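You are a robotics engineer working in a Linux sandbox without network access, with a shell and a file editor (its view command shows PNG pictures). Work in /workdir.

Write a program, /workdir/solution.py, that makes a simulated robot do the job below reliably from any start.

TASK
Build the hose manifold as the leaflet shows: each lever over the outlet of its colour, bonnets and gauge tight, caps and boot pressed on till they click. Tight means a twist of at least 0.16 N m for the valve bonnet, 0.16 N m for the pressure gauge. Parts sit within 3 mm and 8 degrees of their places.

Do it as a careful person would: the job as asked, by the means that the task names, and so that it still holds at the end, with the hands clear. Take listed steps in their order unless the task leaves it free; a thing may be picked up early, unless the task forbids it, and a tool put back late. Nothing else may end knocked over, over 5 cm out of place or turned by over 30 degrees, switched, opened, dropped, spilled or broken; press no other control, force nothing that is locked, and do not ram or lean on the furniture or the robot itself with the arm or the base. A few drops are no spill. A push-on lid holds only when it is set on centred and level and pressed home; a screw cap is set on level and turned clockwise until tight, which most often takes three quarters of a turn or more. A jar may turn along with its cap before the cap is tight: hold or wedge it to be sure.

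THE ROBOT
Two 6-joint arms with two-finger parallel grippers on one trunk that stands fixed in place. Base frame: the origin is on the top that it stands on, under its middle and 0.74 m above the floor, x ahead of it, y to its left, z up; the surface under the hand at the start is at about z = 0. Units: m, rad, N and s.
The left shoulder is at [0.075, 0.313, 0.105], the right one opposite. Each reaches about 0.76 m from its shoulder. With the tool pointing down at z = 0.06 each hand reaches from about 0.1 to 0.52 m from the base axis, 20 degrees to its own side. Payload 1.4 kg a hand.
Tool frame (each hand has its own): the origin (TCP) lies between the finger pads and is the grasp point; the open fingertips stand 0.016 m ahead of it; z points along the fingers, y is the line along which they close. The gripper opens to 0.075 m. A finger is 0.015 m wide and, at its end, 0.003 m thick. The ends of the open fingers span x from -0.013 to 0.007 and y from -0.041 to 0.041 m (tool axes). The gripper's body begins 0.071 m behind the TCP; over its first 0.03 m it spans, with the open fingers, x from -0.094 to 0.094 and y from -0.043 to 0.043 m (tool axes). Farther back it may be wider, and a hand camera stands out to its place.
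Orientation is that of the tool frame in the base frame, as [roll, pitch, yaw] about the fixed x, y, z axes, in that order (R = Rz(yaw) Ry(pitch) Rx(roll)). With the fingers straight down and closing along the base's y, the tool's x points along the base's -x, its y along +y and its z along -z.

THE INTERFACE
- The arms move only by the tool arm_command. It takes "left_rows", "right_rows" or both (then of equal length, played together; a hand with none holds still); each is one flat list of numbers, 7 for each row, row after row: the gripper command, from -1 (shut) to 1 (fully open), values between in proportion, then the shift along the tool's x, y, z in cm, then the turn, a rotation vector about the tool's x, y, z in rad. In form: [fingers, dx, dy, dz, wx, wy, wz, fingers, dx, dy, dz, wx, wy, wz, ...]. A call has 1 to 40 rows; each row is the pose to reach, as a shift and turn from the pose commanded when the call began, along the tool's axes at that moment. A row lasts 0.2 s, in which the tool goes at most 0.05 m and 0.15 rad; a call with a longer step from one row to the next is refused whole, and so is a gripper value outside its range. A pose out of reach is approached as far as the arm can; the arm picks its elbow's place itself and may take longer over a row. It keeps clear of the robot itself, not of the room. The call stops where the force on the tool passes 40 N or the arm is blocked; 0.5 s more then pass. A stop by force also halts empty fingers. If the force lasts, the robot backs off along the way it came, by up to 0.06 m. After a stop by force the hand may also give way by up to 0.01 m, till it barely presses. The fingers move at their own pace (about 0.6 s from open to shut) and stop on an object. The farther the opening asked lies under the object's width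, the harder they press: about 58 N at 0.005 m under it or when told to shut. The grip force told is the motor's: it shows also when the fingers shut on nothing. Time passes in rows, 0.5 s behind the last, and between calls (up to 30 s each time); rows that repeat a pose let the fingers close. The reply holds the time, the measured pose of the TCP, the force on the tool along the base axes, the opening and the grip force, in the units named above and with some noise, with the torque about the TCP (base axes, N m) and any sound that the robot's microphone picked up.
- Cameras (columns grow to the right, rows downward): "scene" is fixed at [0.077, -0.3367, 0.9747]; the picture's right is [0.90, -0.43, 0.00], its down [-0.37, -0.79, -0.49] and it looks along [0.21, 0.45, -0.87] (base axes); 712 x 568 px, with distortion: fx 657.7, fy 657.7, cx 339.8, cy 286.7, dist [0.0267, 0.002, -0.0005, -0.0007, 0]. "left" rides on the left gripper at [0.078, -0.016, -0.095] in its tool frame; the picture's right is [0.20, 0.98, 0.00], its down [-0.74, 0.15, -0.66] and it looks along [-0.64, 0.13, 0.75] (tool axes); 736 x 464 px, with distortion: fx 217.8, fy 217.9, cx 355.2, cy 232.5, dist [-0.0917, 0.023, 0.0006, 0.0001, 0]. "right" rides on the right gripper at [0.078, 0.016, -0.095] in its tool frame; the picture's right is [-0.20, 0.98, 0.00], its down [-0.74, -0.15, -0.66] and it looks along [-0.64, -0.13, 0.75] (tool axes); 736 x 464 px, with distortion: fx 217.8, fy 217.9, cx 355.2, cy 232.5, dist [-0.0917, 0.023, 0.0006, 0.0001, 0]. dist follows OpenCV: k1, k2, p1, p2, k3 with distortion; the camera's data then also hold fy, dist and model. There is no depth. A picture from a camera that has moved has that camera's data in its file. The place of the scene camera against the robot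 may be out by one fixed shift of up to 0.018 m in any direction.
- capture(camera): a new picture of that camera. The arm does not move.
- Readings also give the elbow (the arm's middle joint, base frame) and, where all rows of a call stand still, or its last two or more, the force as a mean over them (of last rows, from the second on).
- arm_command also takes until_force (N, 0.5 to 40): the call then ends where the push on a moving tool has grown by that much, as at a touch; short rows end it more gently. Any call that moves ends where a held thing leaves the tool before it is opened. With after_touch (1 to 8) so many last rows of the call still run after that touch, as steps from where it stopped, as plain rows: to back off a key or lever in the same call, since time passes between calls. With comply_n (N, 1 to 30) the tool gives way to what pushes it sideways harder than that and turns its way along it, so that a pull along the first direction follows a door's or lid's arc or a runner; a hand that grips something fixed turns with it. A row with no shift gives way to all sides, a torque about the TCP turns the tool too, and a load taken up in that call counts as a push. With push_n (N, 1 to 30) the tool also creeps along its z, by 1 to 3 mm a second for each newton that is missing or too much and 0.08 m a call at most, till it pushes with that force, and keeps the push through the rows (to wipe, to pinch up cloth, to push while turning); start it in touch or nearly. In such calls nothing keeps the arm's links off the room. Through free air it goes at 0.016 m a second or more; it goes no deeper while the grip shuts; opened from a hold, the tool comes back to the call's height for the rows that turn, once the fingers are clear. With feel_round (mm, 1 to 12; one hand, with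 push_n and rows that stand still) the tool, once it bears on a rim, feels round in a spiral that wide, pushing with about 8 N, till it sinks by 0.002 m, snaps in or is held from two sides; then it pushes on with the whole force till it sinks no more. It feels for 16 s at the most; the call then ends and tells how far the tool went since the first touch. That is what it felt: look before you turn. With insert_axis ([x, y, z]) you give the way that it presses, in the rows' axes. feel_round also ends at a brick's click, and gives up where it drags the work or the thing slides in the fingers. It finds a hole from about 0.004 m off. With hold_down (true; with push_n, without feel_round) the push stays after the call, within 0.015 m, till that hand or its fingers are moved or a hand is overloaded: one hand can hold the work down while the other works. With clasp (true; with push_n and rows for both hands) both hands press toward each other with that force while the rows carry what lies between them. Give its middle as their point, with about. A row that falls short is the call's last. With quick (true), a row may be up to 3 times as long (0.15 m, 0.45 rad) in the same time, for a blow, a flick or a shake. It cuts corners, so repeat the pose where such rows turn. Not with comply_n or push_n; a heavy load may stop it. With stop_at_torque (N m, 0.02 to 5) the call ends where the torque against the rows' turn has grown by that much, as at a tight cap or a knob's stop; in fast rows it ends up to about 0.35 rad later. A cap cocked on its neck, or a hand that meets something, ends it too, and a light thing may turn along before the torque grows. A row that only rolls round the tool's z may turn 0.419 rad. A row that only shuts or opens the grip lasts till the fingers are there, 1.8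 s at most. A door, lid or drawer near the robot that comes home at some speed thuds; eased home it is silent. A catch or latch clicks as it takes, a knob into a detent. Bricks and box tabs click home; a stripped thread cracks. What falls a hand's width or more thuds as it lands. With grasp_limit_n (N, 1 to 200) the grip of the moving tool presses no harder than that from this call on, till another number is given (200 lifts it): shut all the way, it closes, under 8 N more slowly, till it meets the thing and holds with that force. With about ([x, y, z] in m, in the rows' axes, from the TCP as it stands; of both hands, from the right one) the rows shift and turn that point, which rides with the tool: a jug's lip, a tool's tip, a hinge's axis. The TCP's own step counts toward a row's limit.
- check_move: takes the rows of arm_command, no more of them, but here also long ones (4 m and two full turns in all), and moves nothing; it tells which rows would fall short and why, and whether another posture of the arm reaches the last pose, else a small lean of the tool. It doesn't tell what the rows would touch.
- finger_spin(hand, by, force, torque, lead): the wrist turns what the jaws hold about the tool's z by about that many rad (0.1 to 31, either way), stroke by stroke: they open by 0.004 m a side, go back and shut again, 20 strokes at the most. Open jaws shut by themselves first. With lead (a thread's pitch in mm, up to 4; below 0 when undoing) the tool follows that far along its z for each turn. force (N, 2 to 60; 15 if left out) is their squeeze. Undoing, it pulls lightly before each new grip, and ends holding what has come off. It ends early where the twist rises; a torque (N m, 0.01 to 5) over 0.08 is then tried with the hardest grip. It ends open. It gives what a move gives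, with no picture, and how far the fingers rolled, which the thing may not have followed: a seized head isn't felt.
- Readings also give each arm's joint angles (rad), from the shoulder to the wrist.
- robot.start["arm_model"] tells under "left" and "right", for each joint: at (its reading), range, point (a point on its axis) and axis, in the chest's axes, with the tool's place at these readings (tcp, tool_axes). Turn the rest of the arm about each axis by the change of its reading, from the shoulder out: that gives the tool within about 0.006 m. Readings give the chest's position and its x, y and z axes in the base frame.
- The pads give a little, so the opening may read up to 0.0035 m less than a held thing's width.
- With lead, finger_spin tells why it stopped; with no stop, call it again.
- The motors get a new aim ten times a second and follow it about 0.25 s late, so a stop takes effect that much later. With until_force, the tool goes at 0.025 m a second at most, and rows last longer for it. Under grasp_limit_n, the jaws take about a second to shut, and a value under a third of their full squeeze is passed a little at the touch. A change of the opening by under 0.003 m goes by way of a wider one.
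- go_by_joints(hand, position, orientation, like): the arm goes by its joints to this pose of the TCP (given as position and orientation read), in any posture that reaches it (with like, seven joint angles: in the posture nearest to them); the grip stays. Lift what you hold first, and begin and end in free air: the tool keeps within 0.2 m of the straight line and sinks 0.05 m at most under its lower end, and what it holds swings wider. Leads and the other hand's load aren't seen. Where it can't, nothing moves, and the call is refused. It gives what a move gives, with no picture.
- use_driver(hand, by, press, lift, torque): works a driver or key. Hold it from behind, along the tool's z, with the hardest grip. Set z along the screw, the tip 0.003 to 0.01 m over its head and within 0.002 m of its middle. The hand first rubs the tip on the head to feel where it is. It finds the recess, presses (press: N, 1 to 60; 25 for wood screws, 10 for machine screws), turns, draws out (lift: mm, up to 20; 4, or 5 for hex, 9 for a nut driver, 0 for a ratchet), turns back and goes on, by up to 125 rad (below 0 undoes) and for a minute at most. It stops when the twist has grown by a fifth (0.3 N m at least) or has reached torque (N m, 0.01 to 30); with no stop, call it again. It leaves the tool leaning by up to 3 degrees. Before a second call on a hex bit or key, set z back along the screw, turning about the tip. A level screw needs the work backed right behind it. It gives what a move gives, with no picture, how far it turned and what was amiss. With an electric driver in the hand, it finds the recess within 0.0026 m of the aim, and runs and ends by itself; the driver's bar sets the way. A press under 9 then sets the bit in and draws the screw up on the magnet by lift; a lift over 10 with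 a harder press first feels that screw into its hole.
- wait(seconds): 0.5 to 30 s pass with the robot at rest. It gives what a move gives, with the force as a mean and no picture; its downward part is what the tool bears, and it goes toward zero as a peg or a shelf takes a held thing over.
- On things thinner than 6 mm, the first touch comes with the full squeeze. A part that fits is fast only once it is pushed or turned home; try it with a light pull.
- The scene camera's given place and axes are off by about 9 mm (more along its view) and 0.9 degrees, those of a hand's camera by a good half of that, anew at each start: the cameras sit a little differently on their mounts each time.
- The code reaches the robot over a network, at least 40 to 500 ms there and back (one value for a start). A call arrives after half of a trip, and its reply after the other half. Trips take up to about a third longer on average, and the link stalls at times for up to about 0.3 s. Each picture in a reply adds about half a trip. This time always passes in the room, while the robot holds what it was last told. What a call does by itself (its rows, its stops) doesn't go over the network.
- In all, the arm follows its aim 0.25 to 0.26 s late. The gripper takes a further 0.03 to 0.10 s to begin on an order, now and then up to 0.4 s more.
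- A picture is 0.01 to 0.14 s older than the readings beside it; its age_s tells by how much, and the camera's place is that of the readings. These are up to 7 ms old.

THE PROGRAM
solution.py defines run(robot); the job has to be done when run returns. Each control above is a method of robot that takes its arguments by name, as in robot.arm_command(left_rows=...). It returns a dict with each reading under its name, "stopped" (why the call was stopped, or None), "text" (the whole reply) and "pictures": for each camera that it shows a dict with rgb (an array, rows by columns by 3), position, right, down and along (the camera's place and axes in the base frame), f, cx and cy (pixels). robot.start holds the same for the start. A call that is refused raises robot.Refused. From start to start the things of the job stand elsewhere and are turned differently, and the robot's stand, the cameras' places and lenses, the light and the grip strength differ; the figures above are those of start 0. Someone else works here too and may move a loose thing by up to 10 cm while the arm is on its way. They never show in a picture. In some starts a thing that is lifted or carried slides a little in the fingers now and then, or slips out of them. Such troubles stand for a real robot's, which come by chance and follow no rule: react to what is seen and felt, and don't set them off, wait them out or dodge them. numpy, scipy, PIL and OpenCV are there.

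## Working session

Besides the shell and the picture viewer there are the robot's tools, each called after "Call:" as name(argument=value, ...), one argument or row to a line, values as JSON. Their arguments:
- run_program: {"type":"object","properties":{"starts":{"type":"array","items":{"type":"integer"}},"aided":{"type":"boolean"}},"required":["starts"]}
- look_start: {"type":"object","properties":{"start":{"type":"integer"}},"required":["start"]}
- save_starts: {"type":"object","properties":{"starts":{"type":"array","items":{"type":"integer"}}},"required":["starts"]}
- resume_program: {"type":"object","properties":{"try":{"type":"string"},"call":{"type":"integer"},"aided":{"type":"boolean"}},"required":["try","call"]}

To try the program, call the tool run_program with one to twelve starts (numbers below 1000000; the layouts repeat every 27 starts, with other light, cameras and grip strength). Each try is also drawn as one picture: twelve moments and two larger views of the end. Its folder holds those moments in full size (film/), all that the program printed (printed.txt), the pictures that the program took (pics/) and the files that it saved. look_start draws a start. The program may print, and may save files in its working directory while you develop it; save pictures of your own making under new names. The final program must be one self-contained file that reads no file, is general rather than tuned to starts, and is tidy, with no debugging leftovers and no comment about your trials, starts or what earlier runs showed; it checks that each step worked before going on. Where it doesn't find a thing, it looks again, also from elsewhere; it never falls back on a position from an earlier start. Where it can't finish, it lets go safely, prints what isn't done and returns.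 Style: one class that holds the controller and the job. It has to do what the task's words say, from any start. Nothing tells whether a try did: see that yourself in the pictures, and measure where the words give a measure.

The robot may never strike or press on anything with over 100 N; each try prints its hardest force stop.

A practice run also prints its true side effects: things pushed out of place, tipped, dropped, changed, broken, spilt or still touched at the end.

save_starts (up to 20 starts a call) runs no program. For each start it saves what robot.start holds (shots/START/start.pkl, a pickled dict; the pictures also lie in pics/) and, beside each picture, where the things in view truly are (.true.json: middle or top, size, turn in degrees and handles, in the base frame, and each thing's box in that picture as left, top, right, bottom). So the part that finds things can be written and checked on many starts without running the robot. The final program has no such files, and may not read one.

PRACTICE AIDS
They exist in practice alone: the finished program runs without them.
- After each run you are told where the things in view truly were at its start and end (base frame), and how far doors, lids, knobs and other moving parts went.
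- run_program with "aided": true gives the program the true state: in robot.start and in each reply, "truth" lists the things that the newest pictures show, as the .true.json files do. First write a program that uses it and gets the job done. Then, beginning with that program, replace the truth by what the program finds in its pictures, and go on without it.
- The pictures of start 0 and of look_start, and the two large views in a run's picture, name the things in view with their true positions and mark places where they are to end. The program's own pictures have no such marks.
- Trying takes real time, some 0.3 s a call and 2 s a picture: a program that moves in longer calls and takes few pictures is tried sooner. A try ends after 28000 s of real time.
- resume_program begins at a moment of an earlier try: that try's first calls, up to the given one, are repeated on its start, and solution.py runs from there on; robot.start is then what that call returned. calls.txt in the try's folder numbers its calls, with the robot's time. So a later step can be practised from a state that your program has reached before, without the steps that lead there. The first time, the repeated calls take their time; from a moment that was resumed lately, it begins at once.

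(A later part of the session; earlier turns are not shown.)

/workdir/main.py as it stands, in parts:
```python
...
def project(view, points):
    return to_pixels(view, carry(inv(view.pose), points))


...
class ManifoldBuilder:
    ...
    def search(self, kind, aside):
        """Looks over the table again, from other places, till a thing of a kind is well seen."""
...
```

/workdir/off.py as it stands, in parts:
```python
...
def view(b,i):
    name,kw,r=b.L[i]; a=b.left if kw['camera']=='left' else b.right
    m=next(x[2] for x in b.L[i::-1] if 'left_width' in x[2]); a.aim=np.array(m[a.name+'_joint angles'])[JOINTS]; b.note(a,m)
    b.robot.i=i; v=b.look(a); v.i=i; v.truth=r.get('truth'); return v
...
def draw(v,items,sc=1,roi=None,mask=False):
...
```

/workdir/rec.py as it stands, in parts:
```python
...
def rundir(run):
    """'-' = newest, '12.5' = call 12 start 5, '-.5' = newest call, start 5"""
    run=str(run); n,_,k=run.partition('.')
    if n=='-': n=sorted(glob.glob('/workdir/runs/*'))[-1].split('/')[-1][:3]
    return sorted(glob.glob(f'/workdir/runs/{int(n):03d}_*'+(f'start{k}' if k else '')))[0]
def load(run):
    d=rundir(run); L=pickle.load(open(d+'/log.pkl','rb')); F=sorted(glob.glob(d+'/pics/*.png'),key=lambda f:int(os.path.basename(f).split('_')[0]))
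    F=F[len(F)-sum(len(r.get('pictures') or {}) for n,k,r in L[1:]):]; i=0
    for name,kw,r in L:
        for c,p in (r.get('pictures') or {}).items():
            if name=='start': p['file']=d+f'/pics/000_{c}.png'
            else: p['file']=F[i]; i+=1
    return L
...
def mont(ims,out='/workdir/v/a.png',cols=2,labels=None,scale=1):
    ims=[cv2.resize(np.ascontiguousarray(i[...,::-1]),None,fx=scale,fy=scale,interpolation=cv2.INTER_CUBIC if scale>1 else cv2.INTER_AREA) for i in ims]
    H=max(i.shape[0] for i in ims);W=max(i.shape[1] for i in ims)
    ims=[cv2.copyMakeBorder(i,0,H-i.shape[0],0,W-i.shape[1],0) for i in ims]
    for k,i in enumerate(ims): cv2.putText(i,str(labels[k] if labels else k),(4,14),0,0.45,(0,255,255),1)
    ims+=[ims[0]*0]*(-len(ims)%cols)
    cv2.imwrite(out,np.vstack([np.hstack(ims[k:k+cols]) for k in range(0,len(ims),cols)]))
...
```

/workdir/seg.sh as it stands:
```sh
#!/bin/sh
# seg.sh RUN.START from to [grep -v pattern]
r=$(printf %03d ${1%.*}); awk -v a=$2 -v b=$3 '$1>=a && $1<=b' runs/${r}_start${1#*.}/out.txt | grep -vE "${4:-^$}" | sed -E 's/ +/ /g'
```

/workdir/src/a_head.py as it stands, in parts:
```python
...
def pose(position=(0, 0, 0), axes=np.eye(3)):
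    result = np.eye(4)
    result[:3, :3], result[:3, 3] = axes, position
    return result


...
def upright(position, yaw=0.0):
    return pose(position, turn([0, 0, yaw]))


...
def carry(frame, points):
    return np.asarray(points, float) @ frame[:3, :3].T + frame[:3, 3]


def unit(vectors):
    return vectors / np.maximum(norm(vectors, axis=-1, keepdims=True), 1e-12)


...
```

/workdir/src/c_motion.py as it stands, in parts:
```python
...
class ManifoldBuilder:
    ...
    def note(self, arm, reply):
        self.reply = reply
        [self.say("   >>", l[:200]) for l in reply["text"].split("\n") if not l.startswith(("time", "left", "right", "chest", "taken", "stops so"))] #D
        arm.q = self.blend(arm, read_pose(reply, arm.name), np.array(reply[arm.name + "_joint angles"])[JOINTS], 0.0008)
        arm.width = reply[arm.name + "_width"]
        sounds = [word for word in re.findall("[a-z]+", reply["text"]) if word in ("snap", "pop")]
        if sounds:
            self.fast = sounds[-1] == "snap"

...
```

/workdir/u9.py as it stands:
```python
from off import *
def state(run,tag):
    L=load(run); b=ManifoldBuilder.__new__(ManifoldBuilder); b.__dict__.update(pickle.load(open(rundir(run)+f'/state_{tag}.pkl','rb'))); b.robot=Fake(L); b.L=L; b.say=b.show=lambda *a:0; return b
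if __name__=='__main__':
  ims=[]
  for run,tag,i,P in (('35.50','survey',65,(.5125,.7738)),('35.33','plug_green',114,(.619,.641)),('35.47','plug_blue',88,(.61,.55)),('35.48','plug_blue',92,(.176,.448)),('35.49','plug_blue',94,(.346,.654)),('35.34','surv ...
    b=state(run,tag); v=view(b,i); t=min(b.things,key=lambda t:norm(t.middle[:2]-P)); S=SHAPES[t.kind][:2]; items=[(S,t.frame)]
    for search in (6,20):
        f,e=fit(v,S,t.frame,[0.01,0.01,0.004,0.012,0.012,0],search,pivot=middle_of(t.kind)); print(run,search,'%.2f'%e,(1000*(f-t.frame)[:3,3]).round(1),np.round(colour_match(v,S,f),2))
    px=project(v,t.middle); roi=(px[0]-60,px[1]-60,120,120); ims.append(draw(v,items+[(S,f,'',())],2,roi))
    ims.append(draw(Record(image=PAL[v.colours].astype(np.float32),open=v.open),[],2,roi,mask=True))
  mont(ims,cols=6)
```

View /workdir/runs/036_start76/film.png

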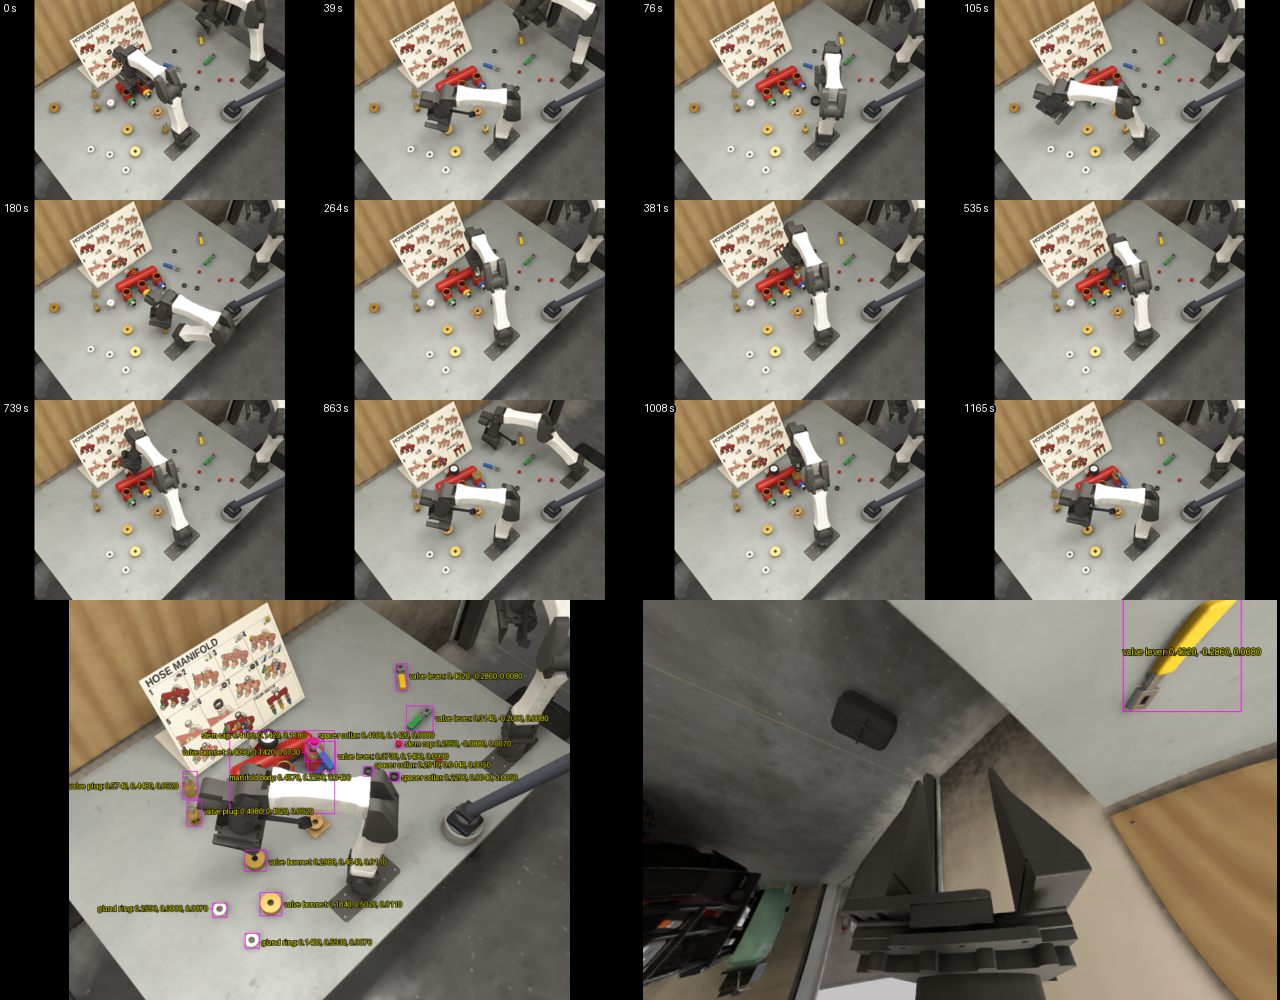

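```bash
cd /workdir; sed -i 's/"taken", "stops so"))\]/"taken", "stops so", "head pan"))]/' src/c_motion.py; cat > sum.sh <<'EOF'
#!/bin/sh
# sum.sh RUN [starts]: short account of each try
r=$(printf %03d $1); shift
for d in $(ls -d runs/${r}_start*); do k=${d#*start}; if [ -n "$1" ] && ! echo " $* " | grep -q " $k "; then continue; fi
echo "## $k ($((k%27))): $(grep -E "=====|TROUBLE|FAILED|CRASH|ABORT|END|Stopped|dragged|not seen|gone|search|no room|look2 failed|>>|swing" $d/out.txt | grep -vE "head pan|torque grew|heard: snap|left the tool" | sed -E 's/ +/ /g; s/ real=.*//; s/===== ([a-z]+ lever|[a-z]+) [a-z]+ t=([0-9]+)/\1@\2/; s/(green|yellow|blue) lever/lever/; s/dragged to.*/dragged/; s/stopped in row [0-9]+ //' | cut -c1-80 | tr '\n' ';')"; done
EOF
chmod +x sum.sh; sed -i 's/grep -vE "${4:-^$}"/grep -vE "head pan|${4:-^$}"/' seg.sh; ./seg.sh 36.59 342 406; echo; ./seg.sh 36.61 388 412; echo; ./seg.sh 36.67 63 98 | cut -c1-200
```

```text
342 station 1.00 [2.2 0.2 0.0]
342 CHECK boot 0.83 [-0.6 0.3 -2.0] heading 0.0 fast 0.83 0.35 0.35
342 == checkpoint boot_port
342 ===== collar yellow t=690 real=964
342 pick collar right [579.7 74.8 4.4] yaw 15 tilt 40 skew 0 room 6 relay
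345 look1 [1.5 6.5 -0.0] 0.80
348 look2 [1.3 -0.0 0.0] 0.66 depth z 2.5
355 steer 7 [-3.9 2.2 -0.7]
356 touch 0.01232 0.005967 [581.3 73.5 9.5]
357 touch 0.01232 0.0004141 [581.4 73.6 9.1]
358 TOUCH right 6.1 r 0.63 [-14.7 -7.0 0.1]
364 steer 6 [-0.1 0.6 1.2]
365 touch 0.01199 0.007382 [568.2 66.4 10.3]
366 touch 0.01199 0.0005354 [568.4 66.4 9.7]
367 TOUCH right 5.5 r 0.63 [0.3 2.0 0.4]
368 width 0 [1.8 0.0 5.4]
369 TROUBLE the fingers did not get hold of the collar
374 station 0.79 [-0.5 -0.5 0.0]
374 CHECK collar 0.20 [0.1 0.1 -0.5] heading 0.0 0.20 0.14 0.19 0.07 -0.06
374 TRUTH collar [0.298, 0.047, 0.005] -19 0 [0.0, 0.009]
376 station 0.74 [0.2 0.8 0.0]
376 CHECK collar 0.22 [-0.0 0.1 7.8] heading 0.0 0.21 0.22 0.20 0.18 0.09
376 TRUTH collar [0.298, 0.047, 0.005] -19 0 [0.0, 0.009]
378 station 0.71 [-0.8 -2.1 0.0]
378 CHECK collar 0.15 [-0.1 0.0 10.4] heading 0.0 0.14 0.11 0.15 0.06 0.02
378 TRUTH collar [0.298, 0.047, 0.005] -19 0 [0.0, 0.009]
378 pick collar right [578.8 75.4 4.4] yaw 15 tilt 40 skew 0 room 6 relay
381 look1 [-8.0 4.8 0.0] 0.76
384 look2 [-5.3 -5.0 0.0] 0.72 depth z -4.2
391 steer 7 [-1.0 1.1 0.6]
392 touch 0.0123 0.00568 [575.3 80.4 3.2]
393 touch 0.0123 0.0003425 [575.5 80.5 2.8]
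394 TOUCH right -1.9 r 0.64 [-5.6 -1.0 -0.1]
401 steer 7 [-2.0 3.0 -1.5]
402 touch 0.01219 0.007431 [573.0 73.9 4.9]
403 touch 0.01219 0.0005553 [573.1 73.6 4.4]
404 TOUCH right -0.4 r 0.63 [-6.8 2.6 -0.0]
405 width 0 [5.8 0.0 3.6]
406 TROUBLE the fingers did not get hold of the collar
406 ABORT t=800

388 station 1.00 [2.2 1.8 0.0]
388 CHECK boot 1.01 [-0.5 0.0 -2.0] heading 0.0 fast 1.01 0.37 0.36
388 == checkpoint boot_port
388 ===== collar blue t=952 real=1208
388 pick collar right [652.3 -23.2 4.4] yaw 0 tilt 43 skew 0 room 4 relay
391 look1 [0.9 -0.6 0.0] 0.73
394 look2 [0.6 1.2 0.0] 0.59 depth z 1.0
401 steer 7 [0.5 -0.0 0.7]
402 touch 0.01259 0.005159 [650.4 -23.2 8.0]
403 touch 0.01259 6.402e-05 [650.9 -23.9 8.0]
404 TOUCH right 2.4 r 0.65 [-5.9 -0.8 -0.0]
407 steer 3 [-0.4 -0.5 1.6]
408 touch 0.01249 0.005722 [645.8 -24.9 8.2]
409 touch 0.01249 0.0001903 [645.6 -24.4 8.0]
410 TOUCH right 2.6 r 0.65 [-0.8 -1.5 0.1]
411 width 0 [5.1 0.0 3.5]
412 TROUBLE the fingers did not get hold of the collar
412 ABORT t=1004

63 votes [[88.0, 0.0, 0.0], [0.0, 110.0, 0.0], [0.0, 0.0, 96.0]]
63 leaflet [612.4 221.3] 0.23
63 errors [5.7 14.1 -8.4 -10.7 28.0 -15.7] [8.9 3.6 -1.4 9.4 -0.6 -7.2] [5.9 18.0 -13.8 -23.7 8.3 10.9] [0.9 -1.7 7.1 -0.5 1.6 6.3]
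63 body [446.4 201.3 0.0] 2.718 ['green', 'yellow', 'blue']
63 things plug 4.7 4.6 1.7 | ring 5.2 3.7 2.2 | bonnet 7.8 7.7 3.6 | gauge 4.0 | boot 2.5 | collar 6.7 5.5 5.0 | green lever 2.9 | yellow lever 4.8 | blue lever 8.6 | cap 11.6 9.0 5.4 | stand 7.3 | se
63 == checkpoint survey
63 ===== plug green t=124 real=325
64 check left hand would fall short: row 15 (row 15: the arm would meet the robot's body; short by 0.051 m and 0.0 rad; no clear posture reaches the last pose 
65 check left hand would fall short: row 15 (row 15: the arm would meet the robot's body; short by 0.055 m and 0.0 rad; no clear posture reaches the last pose 
66 check left hand would fall short: row 15 (row 15: the arm would meet the robot's body; short by 0.05 m and 0.0 rad; no clear posture reaches the last pose f
67 check left hand would fall short: row 15 (row 15: the arm would meet the robot's body; short by 0.055 m and 0.0 rad; no clear posture reaches the last pose 
68 check left hand would fall short: row 15 (row 15: the arm would meet the robot's body; short by 0.049 m and 0.0 rad; no clear posture reaches the last pose 
69 check every row is in reach
69 pick plug left [149.9 293.0 23.8] yaw 15 tilt 10 skew 0 room 41 direct
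71 not seen
73 look1 [-0.1 0.8 -0.0] 0.89
76 look2 failed
76 TROUBLE it found no way there; nothing moved
81 station 0.89 [-0.5 2.1 0.0]
81 CHECK plug 0.18 [-0.2 -0.0 18.9] heading 0.0 0.15 0.05 0.16 0.18 0.17 0.08 0.05
81 TRUTH plug [0.358, 0.401, 0.052] 150 0 [0.0, 0.104]
83 station 0.84 [-0.4 1.4 0.0]
83 CHECK plug 0.18 [-0.2 -0.1 18.1] heading 0.0 0.09 0.16 0.09 0.18 0.06 0.03 0.03
83 TRUTH plug [0.358, 0.401, 0.052] 150 0 [0.0, 0.104]
85 station 0.83 [0.3 -2.9 0.0]
85 CHECK plug 0.22 [-0.3 -0.1 18.0] heading 0.0 0.11 0.15 0.09 0.22 0.10 0.06 0.05
85 TRUTH plug [0.358, 0.401, 0.052] 150 0 [0.0, 0.104]
86 check left hand would fall short: row 14, 15, 16 (row 14: the arm would meet the robot's body; short by 0.003 m and 0.017 rad; no clear posture reaches the 
87 check left hand would fall short: row 14, 15, 16 (row 14: the arm would meet the robot's body; short by 0.004 m and 0.035 rad; no clear posture reaches the 
88 check left hand would fall short: row 15, 16 (row 15: the arm would meet the robot's body; short by 0.028 m and 0.017 rad; no clear posture reaches the last
89 check left hand would fall short: row 16, 17 (row 16: the arm would meet the robot's body; short by 0.03 m and 0.017 rad; no clear posture reaches the last 
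90 check left hand would fall short: row 16, 17 (row 16: the arm would meet the robot's body; short by 0.025 m and 0.0 rad; no clear posture reaches the last p
91 check every row is in reach
91 pick plug left [149.7 293.2 23.8] yaw 15 tilt 10 skew 0 room 41 direct
93 not seen
95 look1 [0.3 1.0 0.0] 0.88
98 look2 failed
98 TROUBLE it found no way there; nothing moved
98 ABORT t=215
```

```bash
cd /workdir; cat vw.py; python3 vw.py 3 36.59:344 36.59:347 36.59:383 36.61:393 36.67:71 36.67:76; grep -n "" runs/036_start67/calls.txt | sed -n 70,80p | cut -c1-200; python3 - <<'EOF'
from rec import *
for run,calls in (('36.59',(342,345,348,374,381,384)),('36.61',(388,391,394))):
    L=load(run)
    for i in calls:
        print(run,i,L[i][0],[(t['centre']) for t in L[i][2].get('truth') or [] if 'collar' in t['name'] and t['centre'][0]>0.5])
L=load('36.67')
for i in range(72,78): print(i,L[i][0],L[i][2].get('left_position'),L[i][2].get('left_joint angles'),[l[:250] for l in L[i][2]['text'].split('\n') if not l.startswith(('time','left_','right','chest'))])
EOF
```

```text
"""vw.py RUN.K:call[:x,y,half] ... -> raw pictures with overlays"""
from rec import *
ims=[];lab=[];cache={}
cols=int(sys.argv[1]); W=1440//cols
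for a in sys.argv[2:]:
    r,i,*roi=a.split(':')
    if r not in cache: cache[r]=load(r),pickle.load(open(rundir(r)+'/show.pkl','rb'))
    L,S=cache[r]; base=L[0][1].get('base',0); i=min((j for j,x in enumerate(L) if x[0]=='capture'),key=lambda j:abs(j+base-int(i)))
    im=pixels(list(L[i][2]['pictures'].values())[0])['rgb']; P=[p for j,p in S if j==i and len(p)]; x=y=0
    if roi:
        v=eval(roi[0]); cx,cy,h=v if not np.isscalar(v) else (*((P[0].max(0)+P[0].min(0))/2 if P else (360,195)),v)
        x=int(np.clip(cx-h,0,736-2*h)); y=int(np.clip(cy-h,0,464-2*h)); im=im[y:y+2*h,x:x+2*h]
    sc=W/im.shape[1]; im=cv2.resize(im,None,fx=sc,fy=sc,interpolation=cv2.INTER_CUBIC if sc>1 else cv2.INTER_AREA)
    for k,px in enumerate(P):
        for p in px: cv2.circle(im,tuple(int(k) for k in np.round(((p-[x,y]+.5)*sc-.5)*16)),6,[(255,0,255),(0,255,255),(0,255,0)][k%3],-1,cv2.LINE_AA,4)
    ims.append(im); lab.append(f'{r}:{i+base}')
mont(ims,cols=cols,labels=lab)
70:70 162.2 s arm_command
71:71 162.4 s capture
72:72 169.5 s arm_command
73:73 169.6 s capture
74:74 176.4 s arm_command
75:75 178.0 s arm_command
76:76 178.2 s capture
77:77 180.9 s arm_command
78:78 181.9 s arm_command
79:79 182.8 s go_by_joints
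80:80 186.7 s arm_command
36.59 342 capture [[0.571, 0.076, 0.005]]
36.59 345 capture [[0.571, 0.076, 0.005]]
36.59 348 capture [[0.571, 0.076, 0.005]]
36.59 374 capture [[0.569, 0.082, 0.005]]
36.59 381 capture [[0.569, 0.082, 0.005]]
36.59 384 capture [[0.569, 0.082, 0.005]]
36.61 388 capture [[0.642, -0.021, 0.005], [0.626, -0.096, 0.005]]
36.61 391 capture [[0.642, -0.021, 0.005], [0.626, -0.096, 0.005]]
36.61 394 capture [[0.642, -0.021, 0.005], [0.626, -0.096, 0.005]]
72 arm_command [0.1931, 0.4321, 0.1574] [-0.572, -0.276, 0.0, 1.93, 1.459, 1.571, -1.087] ["left joints allow a turn about the tool's z of: [0.873, -3.491]"]
73 capture None None ['taken']
74 arm_command [0.1417, 0.2874, 0.1587] [0.035, -0.789, 0.0, 2.147, 1.515, 1.573, 0.234] ["left joints allow a turn about the tool's z of: [0.873, -0.349]"]
75 arm_command [0.14, 0.2883, 0.1019] [0.033, -0.771, 0.0, 2.375, 1.372, 1.58, 0.237] ["left hand out of reach, approached as far as the arm can: row 5 (row 5: the arm would meet the robot's body; short by 0.014 m and 0.017 rad)", "left joints allow a turn about the tool's z of: [0.0, 0.0]"]
76 capture None None ['taken']
77 arm_command [0.1423, 0.2888, 0.1445] [0.026, -0.712, 0.0, 2.185, 1.504, 1.58, 0.236] ["left joints allow a turn about the tool's z of: [1.047, -0.524]"]
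```

View /workdir/v/a.png

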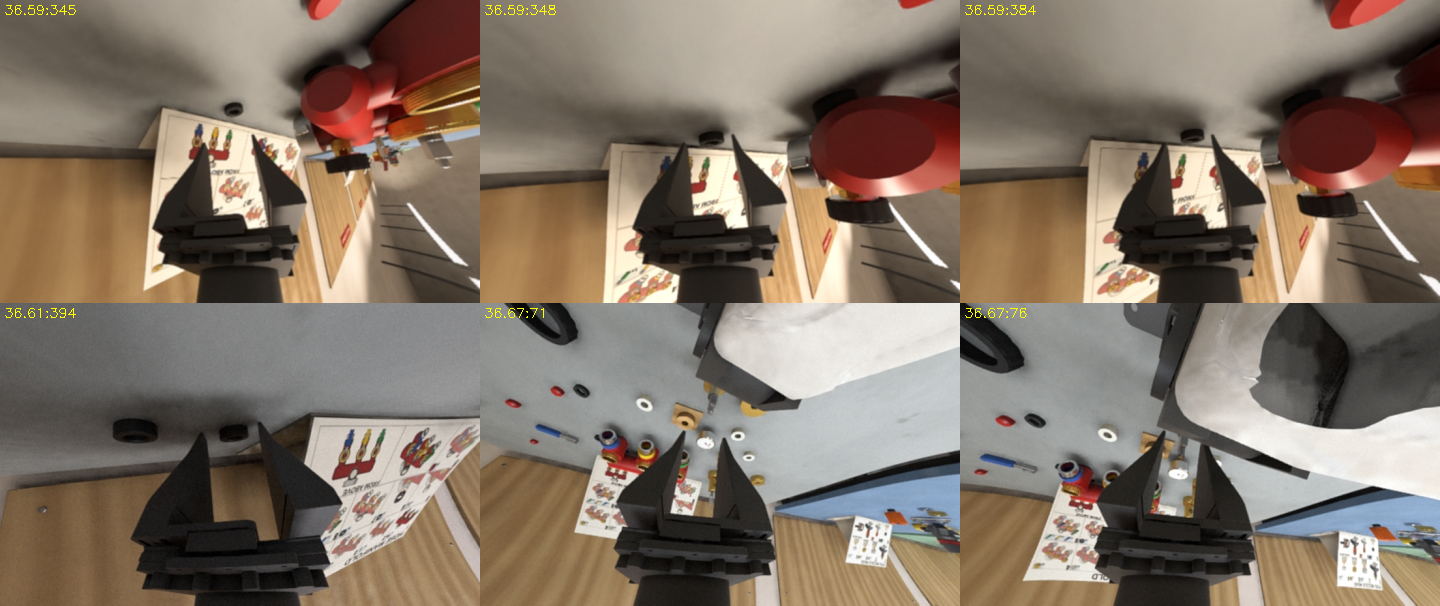

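```bash
cd /workdir; cat > s1.py <<'EOF'
import re,glob,sys,numpy as np
R={}
for f in sorted(sum((glob.glob(f'runs/{int(r):03d}_*/out.txt') for r in sys.argv[1:]),[])):
    cur=None
    for l in open(f):
        m=re.search(r'pick (?:\w+ (lever)|(\w+)) (\w+) .* tilt (-?\d+)',l)
        if m: cur=dict(k=m[1] or m[2],t=int(m[4]),T=[],z=None,run=f[5:8]+'.'+f.split('start')[1].split('/')[0]); continue
        if cur is None: continue
        m=re.search(r'depth z (\S+)',l)
        if m: cur['z']=float(m[1])
        m=re.search(r'TOUCH \w+ (\S+)',l)
        if m: cur['T'].append(float(m[1]))
        m=re.search(r'width (\S+) \[(.*)\]',l)
        if m: cur['w']=float(m[1]); cur['h']=np.array(m[2].split(),float)
        m=re.search(r'held (\S+) \[(.*?)\]',l)
        if m and 'h' in cur:
            if cur['T']: R.setdefault(cur['k'],[]).append((cur['t'],'%d:%.1f(%.0f,%.0f)'%(cur['t'],cur['T'][-1]-cur['z'],*(np.array(m[2].split(),float)-cur['h'])[[0,2]])))
            cur=None
for k,v in R.items(): print(k,*[x[1] for x in sorted(v)])
EOF
python3 s1.py 35 36; ./seg.sh 36.55 422 460 "steer|touch 0" | tail -12;  ./seg.sh 36.64 384 418 "steer|touch 0" | tail -8; ./seg.sh 36.75 500 543 "steer|touch 0|TRUTH" | cut -c1-150
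```

```text
ring 10:-0.4(0,0) 10:0.0(0,0) 10:0.5(0,0) 10:0.9(-3,3) 10:1.5(-0,0) 13:1.7(-0,0) 13:2.5(-0,-0) 16:0.8(-3,4) 16:1.2(0,1) 19:0.4(-0,0) 28:0.8(1,1) 28:2.9(-5,4) 28:4.3(-6,5) 31:0.3(2,1) 31:0.8(1,1) 31:2.3(-1,-0) 31:2.5(-1,-0) 31:2.6(-1,-0) 31:3.3(-5,5)
collar 7:2.4(-5,5) 10:1.2(-4,4) 10:1.7(-5,4) 10:1.9(-5,5) 10:2.4(-5,5) 13:1.7(-1,-0) 19:2.6(-7,7) 28:2.1(-0,-0) 31:0.8(-0,-0) 31:2.1(-0,-0)
lever 10:0.1(2,1) 10:0.8(1,1) 10:0.9(0,0) 10:2.7(2,1) 10:3.0(-2,-0) 10:3.0(2,1) 10:4.7(2,1) 13:3.6(1,1) 16:2.4(1,1) 16:3.1(1,1) 16:5.1(1,0) 22:2.5(0,0) 28:2.1(0,0) 40:5.1(-1,-0)
cap 10:-0.6(0,0) 10:1.8(-1,-0) 10:2.0(-0,-0) 10:2.7(-1,-0) 13:0.9(0,0) 16:4.6(-0,-0) 22:3.0(-0,-0)
436 TRUTH plug [0.394, 0.192, 0.068] 154 0 [0.016, 0.12]
440 flats 0.0065
440 TRUTH plug [0.395, 0.191, 0.068] 89 1 [0.016, 0.12]
441 pick yellow lever right [560.8 -264.7 7.5] yaw 61 tilt 16 skew 0 room 13 relay
444 look1 [-1.6 1.7 0.0] 0.69
446 look2 [1.2 -1.4 0.0] 0.68 depth z -1.0
453 TOUCH right 1.4 r 0.50 [0.4 -1.6 0.0]
454 width 0.0191 [-51.0 0.3 16.9]
456 held 0.68 [-50.3 0.0 17.9] axis [1.9 31.9]
456 put down yellow lever [240.0 20.0 0.0] 15 [0.0 0.0 1000.0]
457 >> stopped in row 9 (right hand): the held thing left the tool; the commanded pose is now the measured one
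457 TROUBLE the yellow lever slipped out of the fingers
404 look1 [-1.1 0.5 0.0] 0.68
406 look2 [5.7 -3.4 -0.0] 0.54 depth z 3.6
412 TOUCH right 3.7 r 0.46 [0.3 -0.9 -0.1]
413 width 0.0194 [53.7 0.0 -8.2]
415 held 0.49 [55.9 0.3 -7.5] axis [-2.1 7.6]
415 put down yellow lever [140.0 20.0 0.0] 0 [0.0 0.0 1000.0]
416 >> stopped in row 8 (right hand): the held thing left the tool; the commanded pose is now the measured one
416 TROUBLE the yellow lever slipped out of the fingers
500 flats 0.0067
501 pick blue lever left [5.8 -148.2 7.5] yaw -47 tilt 10 skew 0 room 18 relay
503 look1 [-1.8 1.2 0.0] 0.72
505 look2 failed
507 look1 [-1.9 -1.8 -0.0] 0.66
509 look2 [1.2 1.9 0.0] 0.41 depth z -1.8
513 TOUCH left 1.0 r 0.45 [1.1 3.1 0.2]
519 TOUCH left 1.2 r 0.45 [0.6 -0.0 0.2]
520 width 0.0192 [55.0 0.4 -6.8]
522 held 0.39 [53.4 0.5 -7.1] axis [3.8 13.5]
522 put down blue lever [140.0 620.0 0.0] -60 [0.0 0.0 1000.0]
525 held 0.42 [54.3 1.0 -7.1] axis [16.9 26.4]
530 pick blue lever left [81.7 602.6 7.5] yaw -70 tilt 16 skew 0 room 55 direct
532 look1 [-2.3 1.4 0.0] 0.74
534 look2 [-1.1 -0.6 -0.0] 0.52 depth z -2.1
539 TOUCH left 1.0 r 0.33 [-1.7 -1.3 0.1]
540 width 0.0222 [2.6 0.0 1.8]
542 held 0.70 [3.6 0.7 2.4] axis [30.3 -0.8]
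543 >> stopped in row 8 (left hand): the held thing left the tool; the commanded pose is now the measured one
543 TROUBLE the blue lever slipped out of the fingers
543 ABORT t=994
```

```bash
cd /workdir; grep -h -A1 "SLID" runs/036_*/out.txt | grep held | awk '{print $1,$3,$4,$5,$6,$8,$9}' | head -40 | tr '\n' ';'; echo; for r in 035 036 031; do grep -H -B12 "slipped out" runs/${r}_*/out.txt | grep -E "slipped|stopped in row" | sed -E 's/runs.//; s/out.txt//; s/ +/ /g' | cut -c1-70 ; done | tr '\n' ';'; echo; python3 - <<'EOF'
from rec import *
for run,i in (('36.55',457),('36.64',416),('36.75',543),('36.75',71),('36.61',181)):
    L=load(run); a='left' if 'left_rows' in L[i][1] else 'right'
    for j in (i-2,i): print(run,j,L[j][2][a+'_position'],L[j][2][a+'_width'],L[j][2][a+'_gripper_force'],L[j][2]['time'],len(L[j][1][a+'_rows'])//7)
L=load('36.60'); print([t for t in L[342][2].get('truth') or L[0][2]['truth'] if 'collar' in t['name'] or 'ring' in t['name'] or 'cap' in t['name']][:3])
EOF
./seg.sh 36.76 380 503 "steer|touch 0|TRUTH|station" | cut -c1-120 | head -70
```

```text
94 0.71 [12.6 -0.0 63.2] [36.6 -4.0];400 0.70 [-1.9 0.9 6.0] [-45.4 64.6];559 0.65 [-0.4 -0.1 2.5] [20.7 67.4];131 0.65 [30.6 0.5 63.0] [45.7 9.2];167 0.76 [-2.3 0.7 7.1] [17.5 -19.6];424 0.59 [-7.0 1.1 9.3] [-3.8 61.2];441 0.50 [-7.1 1.5 9.1] [-95.0 -45.7];75 0.76 [6.4 -0.4 55.9] [-105.2 -8.0];128 0.66 [-3.7 0.9 9.5] [-14.7 -21.6];296 0.77 [9.5 0.8 18.5] [0.8 0.6];109 0.79 [-1.9 0.9 7.2] [-9.4 -1.2];199 0.73 [1.3 0.7 10.0] [4.8 4.1];427 0.58 [-2.9 -0.6 5.5] [-35.9 67.8];450 0.60 [-3.0 1.2 6.6] [-88.7 71.2];467 0.58 [-3.6 1.2 7.4] [-69.1 48.1];394 0.66 [-2.8 -0.5 5.5] [-80.4 -31.6];415 0.65 [-3.3 0.9 5.4] [-22.1 73.5];431 0.76 [-3.5 0.9 5.6] [-11.2 -3.5];243 0.73 [5.8 0.6 24.1] [2.0 15.2];361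 0.54 [-2.8 0.6 5.2] [-33.7 -92.9];433 0.61 [42.4 1.3 -21.7] [14.8 -13.9];454 0.62 [2.4 0.3 1.9] [-13.4 -56.3];
035_start40/-291 >> stopped in row 5 (left hand): the held thing left ;035_start40/:291 TROUBLE the bonnet slipped out of the fingers;035_start40/-310 >> stopped in row 11 (left hand): the held thing left;035_start40/:310 TROUBLE the bonnet slipped out of the fingers;035_start40/-965 >> stopped in row 5 (left hand): the held thing left ;035_start40/:965 TROUBLE the gauge slipped out of the fingers;035_start50/-1816 >> stopped in row 5 (left hand): the held thing left;035_start50/:1816 TROUBLE the gauge slipped out of the fingers;036_start55/-457 >> stopped in row 9 (right hand): the held thing left;036_start55/:457 TROUBLE the yellow lever slipped out of the fingers;036_start61/-181 >> stopped in row 5 (left hand): the held thing left ;036_start61/:181 TROUBLE the bonnet slipped out of the fingers;036_start64/-416 >> stopped in row 8 (right hand): the held thing left;036_start64/:416 TROUBLE the yellow lever slipped out of the fingers;036_start75/:71 TROUBLE the plug slipped out of the fingers;036_start75/-543 >> stopped in row 8 (left hand): the held thing left ;036_start75/:543 TROUBLE the blue lever slipped out of the fingers;031_start1/:183 TROUBLE the plug slipped out of the fingers;031_start2/-422 >> stopped in row 8 (left hand): the held thing left t;031_start2/:422 TROUBLE the bonnet slipped out of the fingers;
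36.55 455 [0.5586, -0.2704, 0.0481] 0.0191 57.2 835.6 5
36.55 457 [0.503, -0.2711, 0.1578] 0.0 43.2 838.6 40
36.64 414 [0.508, -0.1726, 0.0489] 0.0194 50.6 821.1 5
36.64 416 [0.4858, -0.1741, 0.1649] 0.0 35.4 824.2 39
36.75 541 [0.1203, 0.6269, 0.0506] 0.0222 53.4 991.8 5
36.75 543 [0.1429, 0.6288, 0.1656] 0.0 36.0 994.4 40
36.75 69 [0.2573, 0.1906, 0.0759] 0.0352 0.2 168.8 2
36.75 71 [0.2603, 0.1907, 0.1109] 0.0 40.5 171.9 5
36.61 179 [0.6252, 0.6134, 0.016] 0.0724 0.1 425.7 2
36.61 181 [0.6368, 0.6188, 0.0738] 0.0 33.8 430.6 5
[{'name': 'gland ring', 'centre': [0.507, 0.436, 0.007], 'size': [0.032, 0.032, 0.014], 'yaw': 21.0, 'tilt': 0, 'foot_top_z': [0.0, 0.014]}, {'name': 'spacer collar', 'centre': [0.23, -0.12, 0.005], 'size': [0.027, 0.027, 0.009], 'yaw': 72.0, 'tilt': 0, 'foot_top_z': [0.0, 0.009]}, {'name': 'gland ring', 'centre': [0.452, 0.375, 0.007], 'size': [0.032, 0.032, 0.014], 'yaw': -88.0, 'tilt': 0, 'foot_top_z': [0.0, 0.014]}]
380 CHECK boot 0.84 [-0.5 0.0 -2.0] heading 0.0 fast 0.84 0.34 0.39
380 == checkpoint boot_port
380 ===== collar blue t=833 real=1059
380 pick collar right [508.4 -94.0 4.4] yaw 0 tilt 10 skew 0 room 14 relay
383 look1 [-0.8 0.3 0.0] 0.85
385 look2 [1.0 -1.1 -0.0] 0.62 depth z 1.9
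391 TOUCH right 3.1 r 0.49 [-0.7 0.5 0.1]
392 width 0.0252 [0.7 0.0 1.4]
394 SLID
394 held 0.66 [-2.8 -0.5 5.5] axis [-80.4 -31.6]
394 put down collar [140.0 -20.0 0.0] 150 [0.0 0.0 1000.0]
396 held 0.59 [-2.9 -0.5 5.4] axis [1.9 12.5]
403 pick collar left [139.0 -26.3 4.4] yaw 0 tilt 10 skew 0 room 32 direct
406 look1 [-4.0 -1.5 0.0] 0.84
408 look2 [0.0 1.0 -0.0] 0.66 depth z 0.0
412 TOUCH left 1.7 r 0.33 [-1.5 1.0 0.2]
413 width 0.0252 [1.6 0.0 1.1]
415 SLID
415 held 0.65 [-3.3 0.9 5.4] axis [-22.1 73.5]
417 held 0.73 [-3.3 0.9 5.4] axis [-58.7 19.2]
421 held 0.76 [-3.3 0.9 5.4] axis [-4.8 -0.3]
429 peck collar 111 0 (0, 0) [1.8 -1.0 -4.4] lag [35.1]
431 SLID
431 held 0.76 [-3.5 0.9 5.6] axis [-11.2 -3.5]
433 peck collar 111 1 (0, 0) [-0.3 0.4 -3.8] lag [38.2]
438 peck collar 111 2 (1, 0) [1.2 -0.7 -4.4] lag [35.3]
440 pull 11.8 [3.6, -1.5, 0.2]
449 peck collar 111 3 (-1, 0) [-0.5 0.4 -3.8] lag [38.6]
453 peck collar 111 4 (2, 0) [1.8 -0.4 -4.9] lag [36.3]
455 pull 9.3 [4.8, -1.7, 1.2]
457 held 0.77 [-3.5 0.9 5.6] axis [-37.1 7.1]
465 peck collar 111 5 (-2, 0) [-0.8 1.1 -3.8] lag [36.7]
471 peck collar 111 6 (0.5, 0.8) [0.9 0.1 -4.6] lag [34.5]
475 peck collar 111 7 (0.5, -0.8) [0.4 -1.1 -4.2] lag [35.7]
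479 peck collar 111 8 (-1, 0.8) [-0.5 1.3 -3.5] lag [36.6]
483 peck collar 111 9 (-1, -0.8) [-0.9 -0.7 -3.7] lag [36.4]
485 pull 10.6 [3.3, -1.5, 0.9]
491 peck collar 111 10 (3, 0) [3.2 -0.8 -11.7] lag [14.5]
492 held 0.79 [-3.4 1.0 5.7] axis [24.4 -13.8]
500 peck collar 90 0 (0, 0) [2.7 -0.3 -8.4] lag [26.1]
503 CHECK collar 1.05 [-0.4 -0.2 -1.2] heading 0.0 1.04 1.05 0.50 0.10 0.11
503 == checkpoint collar_blue
503 ===== blue lever blue t=1029 real=1263
```

```bash
cd /workdir; cat > u10.py <<'EOF'
from u9 import *
ims=[]
for run,tag,i,kind,hp in (('36.76','boot_port',415,'collar',(1.6,0,1.1)),('36.76','boot_port',421,'collar',(1.6,0,1.1)),('36.55','plug_yellow',None,'ring',None)):
    b=state(run,tag)
    if i is None:
        txt=open(rundir(run)+'/out.txt').read(); import re
        m=re.findall(r'\n(\d+) +width 0.03\S+ \[(.*)\]',txt)[0]; i=int(m[0])+2; hp=np.array(m[1].split(),float)
    b2=state(run,{'collar':'collar_blue','ring':'ring_yellow'}[kind]); b2.left.held=None; b=b2
    v=view(b,i); tip=b.tip(v.arm); fr=upright(carry(tip,np.array(hp)*MM)); S=SHAPES[kind]
    ray=unit(fr[:3,3]-v.pose[:3,3]); ac=unit(np.cross(ray,UP)); ax=np.c_[ac,np.cross(ray,ac),ray]
    f1,s1=fit(v,S,fr,[.001,.001,0,.02,.02,0],4,axes=ax); f2,s2=fit(v,S,fr,[.001,.005,.004,.1,.1,0],16,axes=ax)
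    print(s1,s2,(f1-fr)[:3,3]@ax,(f2-fr)[:3,3]@ax)
    px=project(v,fr[:3,3]+UP*.005); roi=(px[0]-36,px[1]-36,72,72); v.image=255*(v.image/255)**0.6
    ims+=[draw(v,[],6,roi),draw(v,[(S,f1)],6,roi),draw(v,[(S,f2)],6,roi)]
mont(ims,cols=3)
EOF
export OMP_NUM_THREADS=1 OPENBLAS_NUM_THREADS=1; python3 u10.py; python3 - <<'EOF'
from rec import *
for run,i in (('36.55',490),('36.64',460)):
    L=load(run); print({(tuple(t['centre']),t['tilt']) for x in L[i-20:i+30] for t in x[2].get('truth') or [] if 'lever' in t['name'] and t['centre'][2]<0.02})
EOF
```

```text
0.37019956 0.63843304 [ 0.     -0.0008  0.    ] [-0.0001 -0.0013  0.0064]
0.49540088 0.73536456 [-0.0003 -0.0013  0.    ] [-0.0001 -0.0013  0.006 ]
0.5065775 0.63062245 [-0.0001  0.0008  0.    ] [-0.0003  0.0005  0.0034]
{((0.396, -0.142, 0.008), 0), ((0.58, -0.292, 0.008), 0), ((0.209, -0.069, 0.008), 0)}
{((0.386, -0.27, 0.008), 0), ((0.494, -0.177, 0.008), 0), ((0.207, -0.052, 0.008), 0), ((0.493, -0.177, 0.008), 0)}
```

View /workdir/v/a.png

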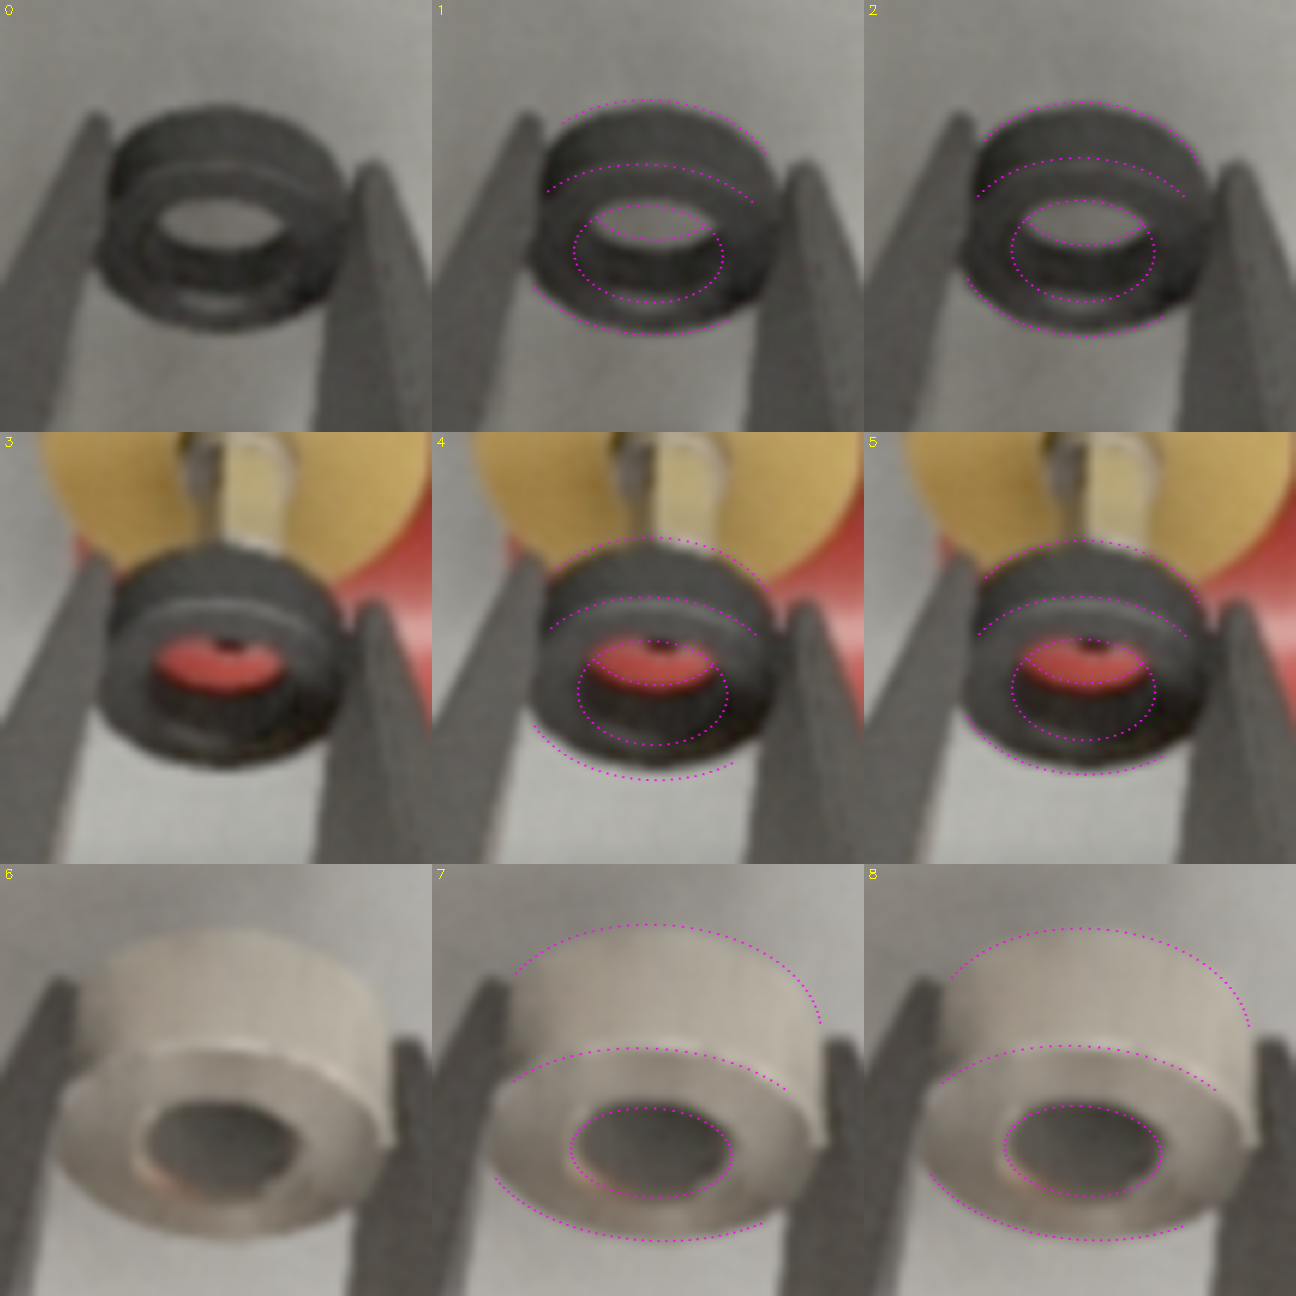

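```bash
cd /workdir; cat > s2.py <<'EOF'
import re,glob,sys,numpy as np
R={}
for f in sorted(sum((glob.glob(f'runs/{int(r):03d}_*/out.txt') for r in sys.argv[1:]),[])):
    last=None; slid=False; n=0
    for l in open(f):
        m=re.search(r'pick (?:\w+ (lever)|(\w+))',l)
        if m: kind=m[1] or m[2]
        m=re.search(r'width (\S+) \[(.*)\]',l)
        if m: last=np.array(m[2].split(),float); n=0; la=np.zeros(2)
        if 'peck' in l: n=100
        if 'SLID' in l: slid=True
        m=re.search(r'^(\d+) +held (\S+) \[(.*?)\] axis \[(.*)\]',l)
        if m and last is not None:
            h=np.array(m[3].split(),float); ray=h-[80,0,-111]; ray/=np.linalg.norm(ray); d=h-last; ac=d@[ray[2],0,-ray[0]]; n+=1
            if (slid and kind not in('ring','collar')) or (abs(ac)>2.5 and n>1) or float(m[2])<0.45: R.setdefault(kind,[]).append('%s.%s:%s#%d%s s%s r%.0f a%.0f t%.0f'%(f[6:8],f.split('start')[1].split('/')[0],m[1],n,'S'*slid,m[2][1:],d@ray,ac,np.linalg.norm(np.array(m[4].split(),float))/17.5))
            last=h; slid=False
for k,v in R.items(): print(k,' | '.join(v[-28:]))
EOF
python3 s2.py 35 36
```

```text
bonnet 35.28:553#101S s.83 r5 a3 t2 | 35.28:780#101S s.81 r5 a5 t5 | 35.33:189#101S s.95 r0 a0 t0 | 35.34:475#101S s.77 r3 a-0 t3 | 35.34:793#101S s.78 r3 a-1 t1 | 35.37:590#101S s.85 r3 a-1 t1 | 35.37:1056#101S s.75 r5 a1 t1 | 35.40:786#101S s.72 r2 a-1 t4 | 35.47:341#101S s.69 r1 a-1 t3 | 35.47:821#101S s.70 r-2 a0 t7 | 35.47:921#101 s.40 r-0 a-0 t3 | 35.50:901#101S s.72 r4 a3 t2 | 36.75:199#101S s.73 r-1 a0 t0
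gauge 35.33:1734#101S s.76 r1 a0 t3 | 35.33:1926#101 s.70 r4 a4 t1 | 35.37:1323#2S s.70 r4 a-2 t0 | 35.37:1401#101 s.56 r1 a3 t1 | 35.37:1438#101S s.80 r1 a-1 t2 | 35.37:1522#101 s.47 r0 a4 t1 | 35.37:1557#101S s.75 r2 a-2 t3 | 35.40:1116#101S s.76 r2 a-0 t1 | 35.40:1468#101S s.80 r0 a-1 t1 | 35.40:1596#101S s.73 r0 a-0 t1 | 35.47:1087#101S s.71 r2 a-1 t3 | 35.47:1331#101S s.71 r2 a-1 t3 | 35.47:1454#101S s.75 r1 a-0 t3 | 35.47:1692#101S s.83 r2 a-1 t2 | 35.47:1826#101S s.73 r1 a-1 t3 | 35.48:1455#101S s.72 r-3 a1 t1 | 35.49:1184#101S s.71 r-0 a-0 t0 | 35.49:1293#101S s.71 r0 a-1 t3 | 35.49:1407#101S s.71 r1 a-0 t2 | 35.49:1532#101S s.68 r-0 a-0 t3 | 35.49:1656#101S s.66 r2 a-1 t4 | 35.49:1775#101S s.70 r0 a-0 t1 | 35.50:1311#101S s.78 r2 a-1 t3 | 35.50:1560#101S s.85 r3 a-2 t2 | 35.50:1703#101S s.81 r0 a-1 t0 | 35.50:1792#101S s.59 r1 a-1 t4 | 36.61:296#101S s.77 r0 a-0 t0 | 36.77:243#1S s.73 r3 a-0 t1
plug 36.55:94#2S s.71 r0 a6 t2 | 36.60:131#1S s.65 r4 a8 t3 | 36.61:75#2S s.76 r-6 a-0 t6
lever 36.55:559#2S s.65 r1 a0 t4 | 36.74:385#2 s.34 r-0 a0 t0 | 36.75:522#1 s.39 r0 a-2 t1 | 36.75:525#2 s.42 r-0 a1 t2 | 36.77:431#1 s.43 r0 a-1 t2 | 36.77:433#2S s.61 r9 a-1 t1 | 36.77:454#1S s.62 r-1 a2 t3 | 36.77:456#2 s.44 r0 a0 t1 | 36.77:459#3 s.44 r0 a0 t2
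collar 36.60:426#2 s.44 r0 a0 t5 | 36.75:448#1 s.44 r0 a-1 t2
cap 36.60:591#3 s.41 r0 a0 t2 | 36.64:584#1 s.44 r-0 a0 t1 | 36.77:504#3 s.22 r-0 a0 t1
```

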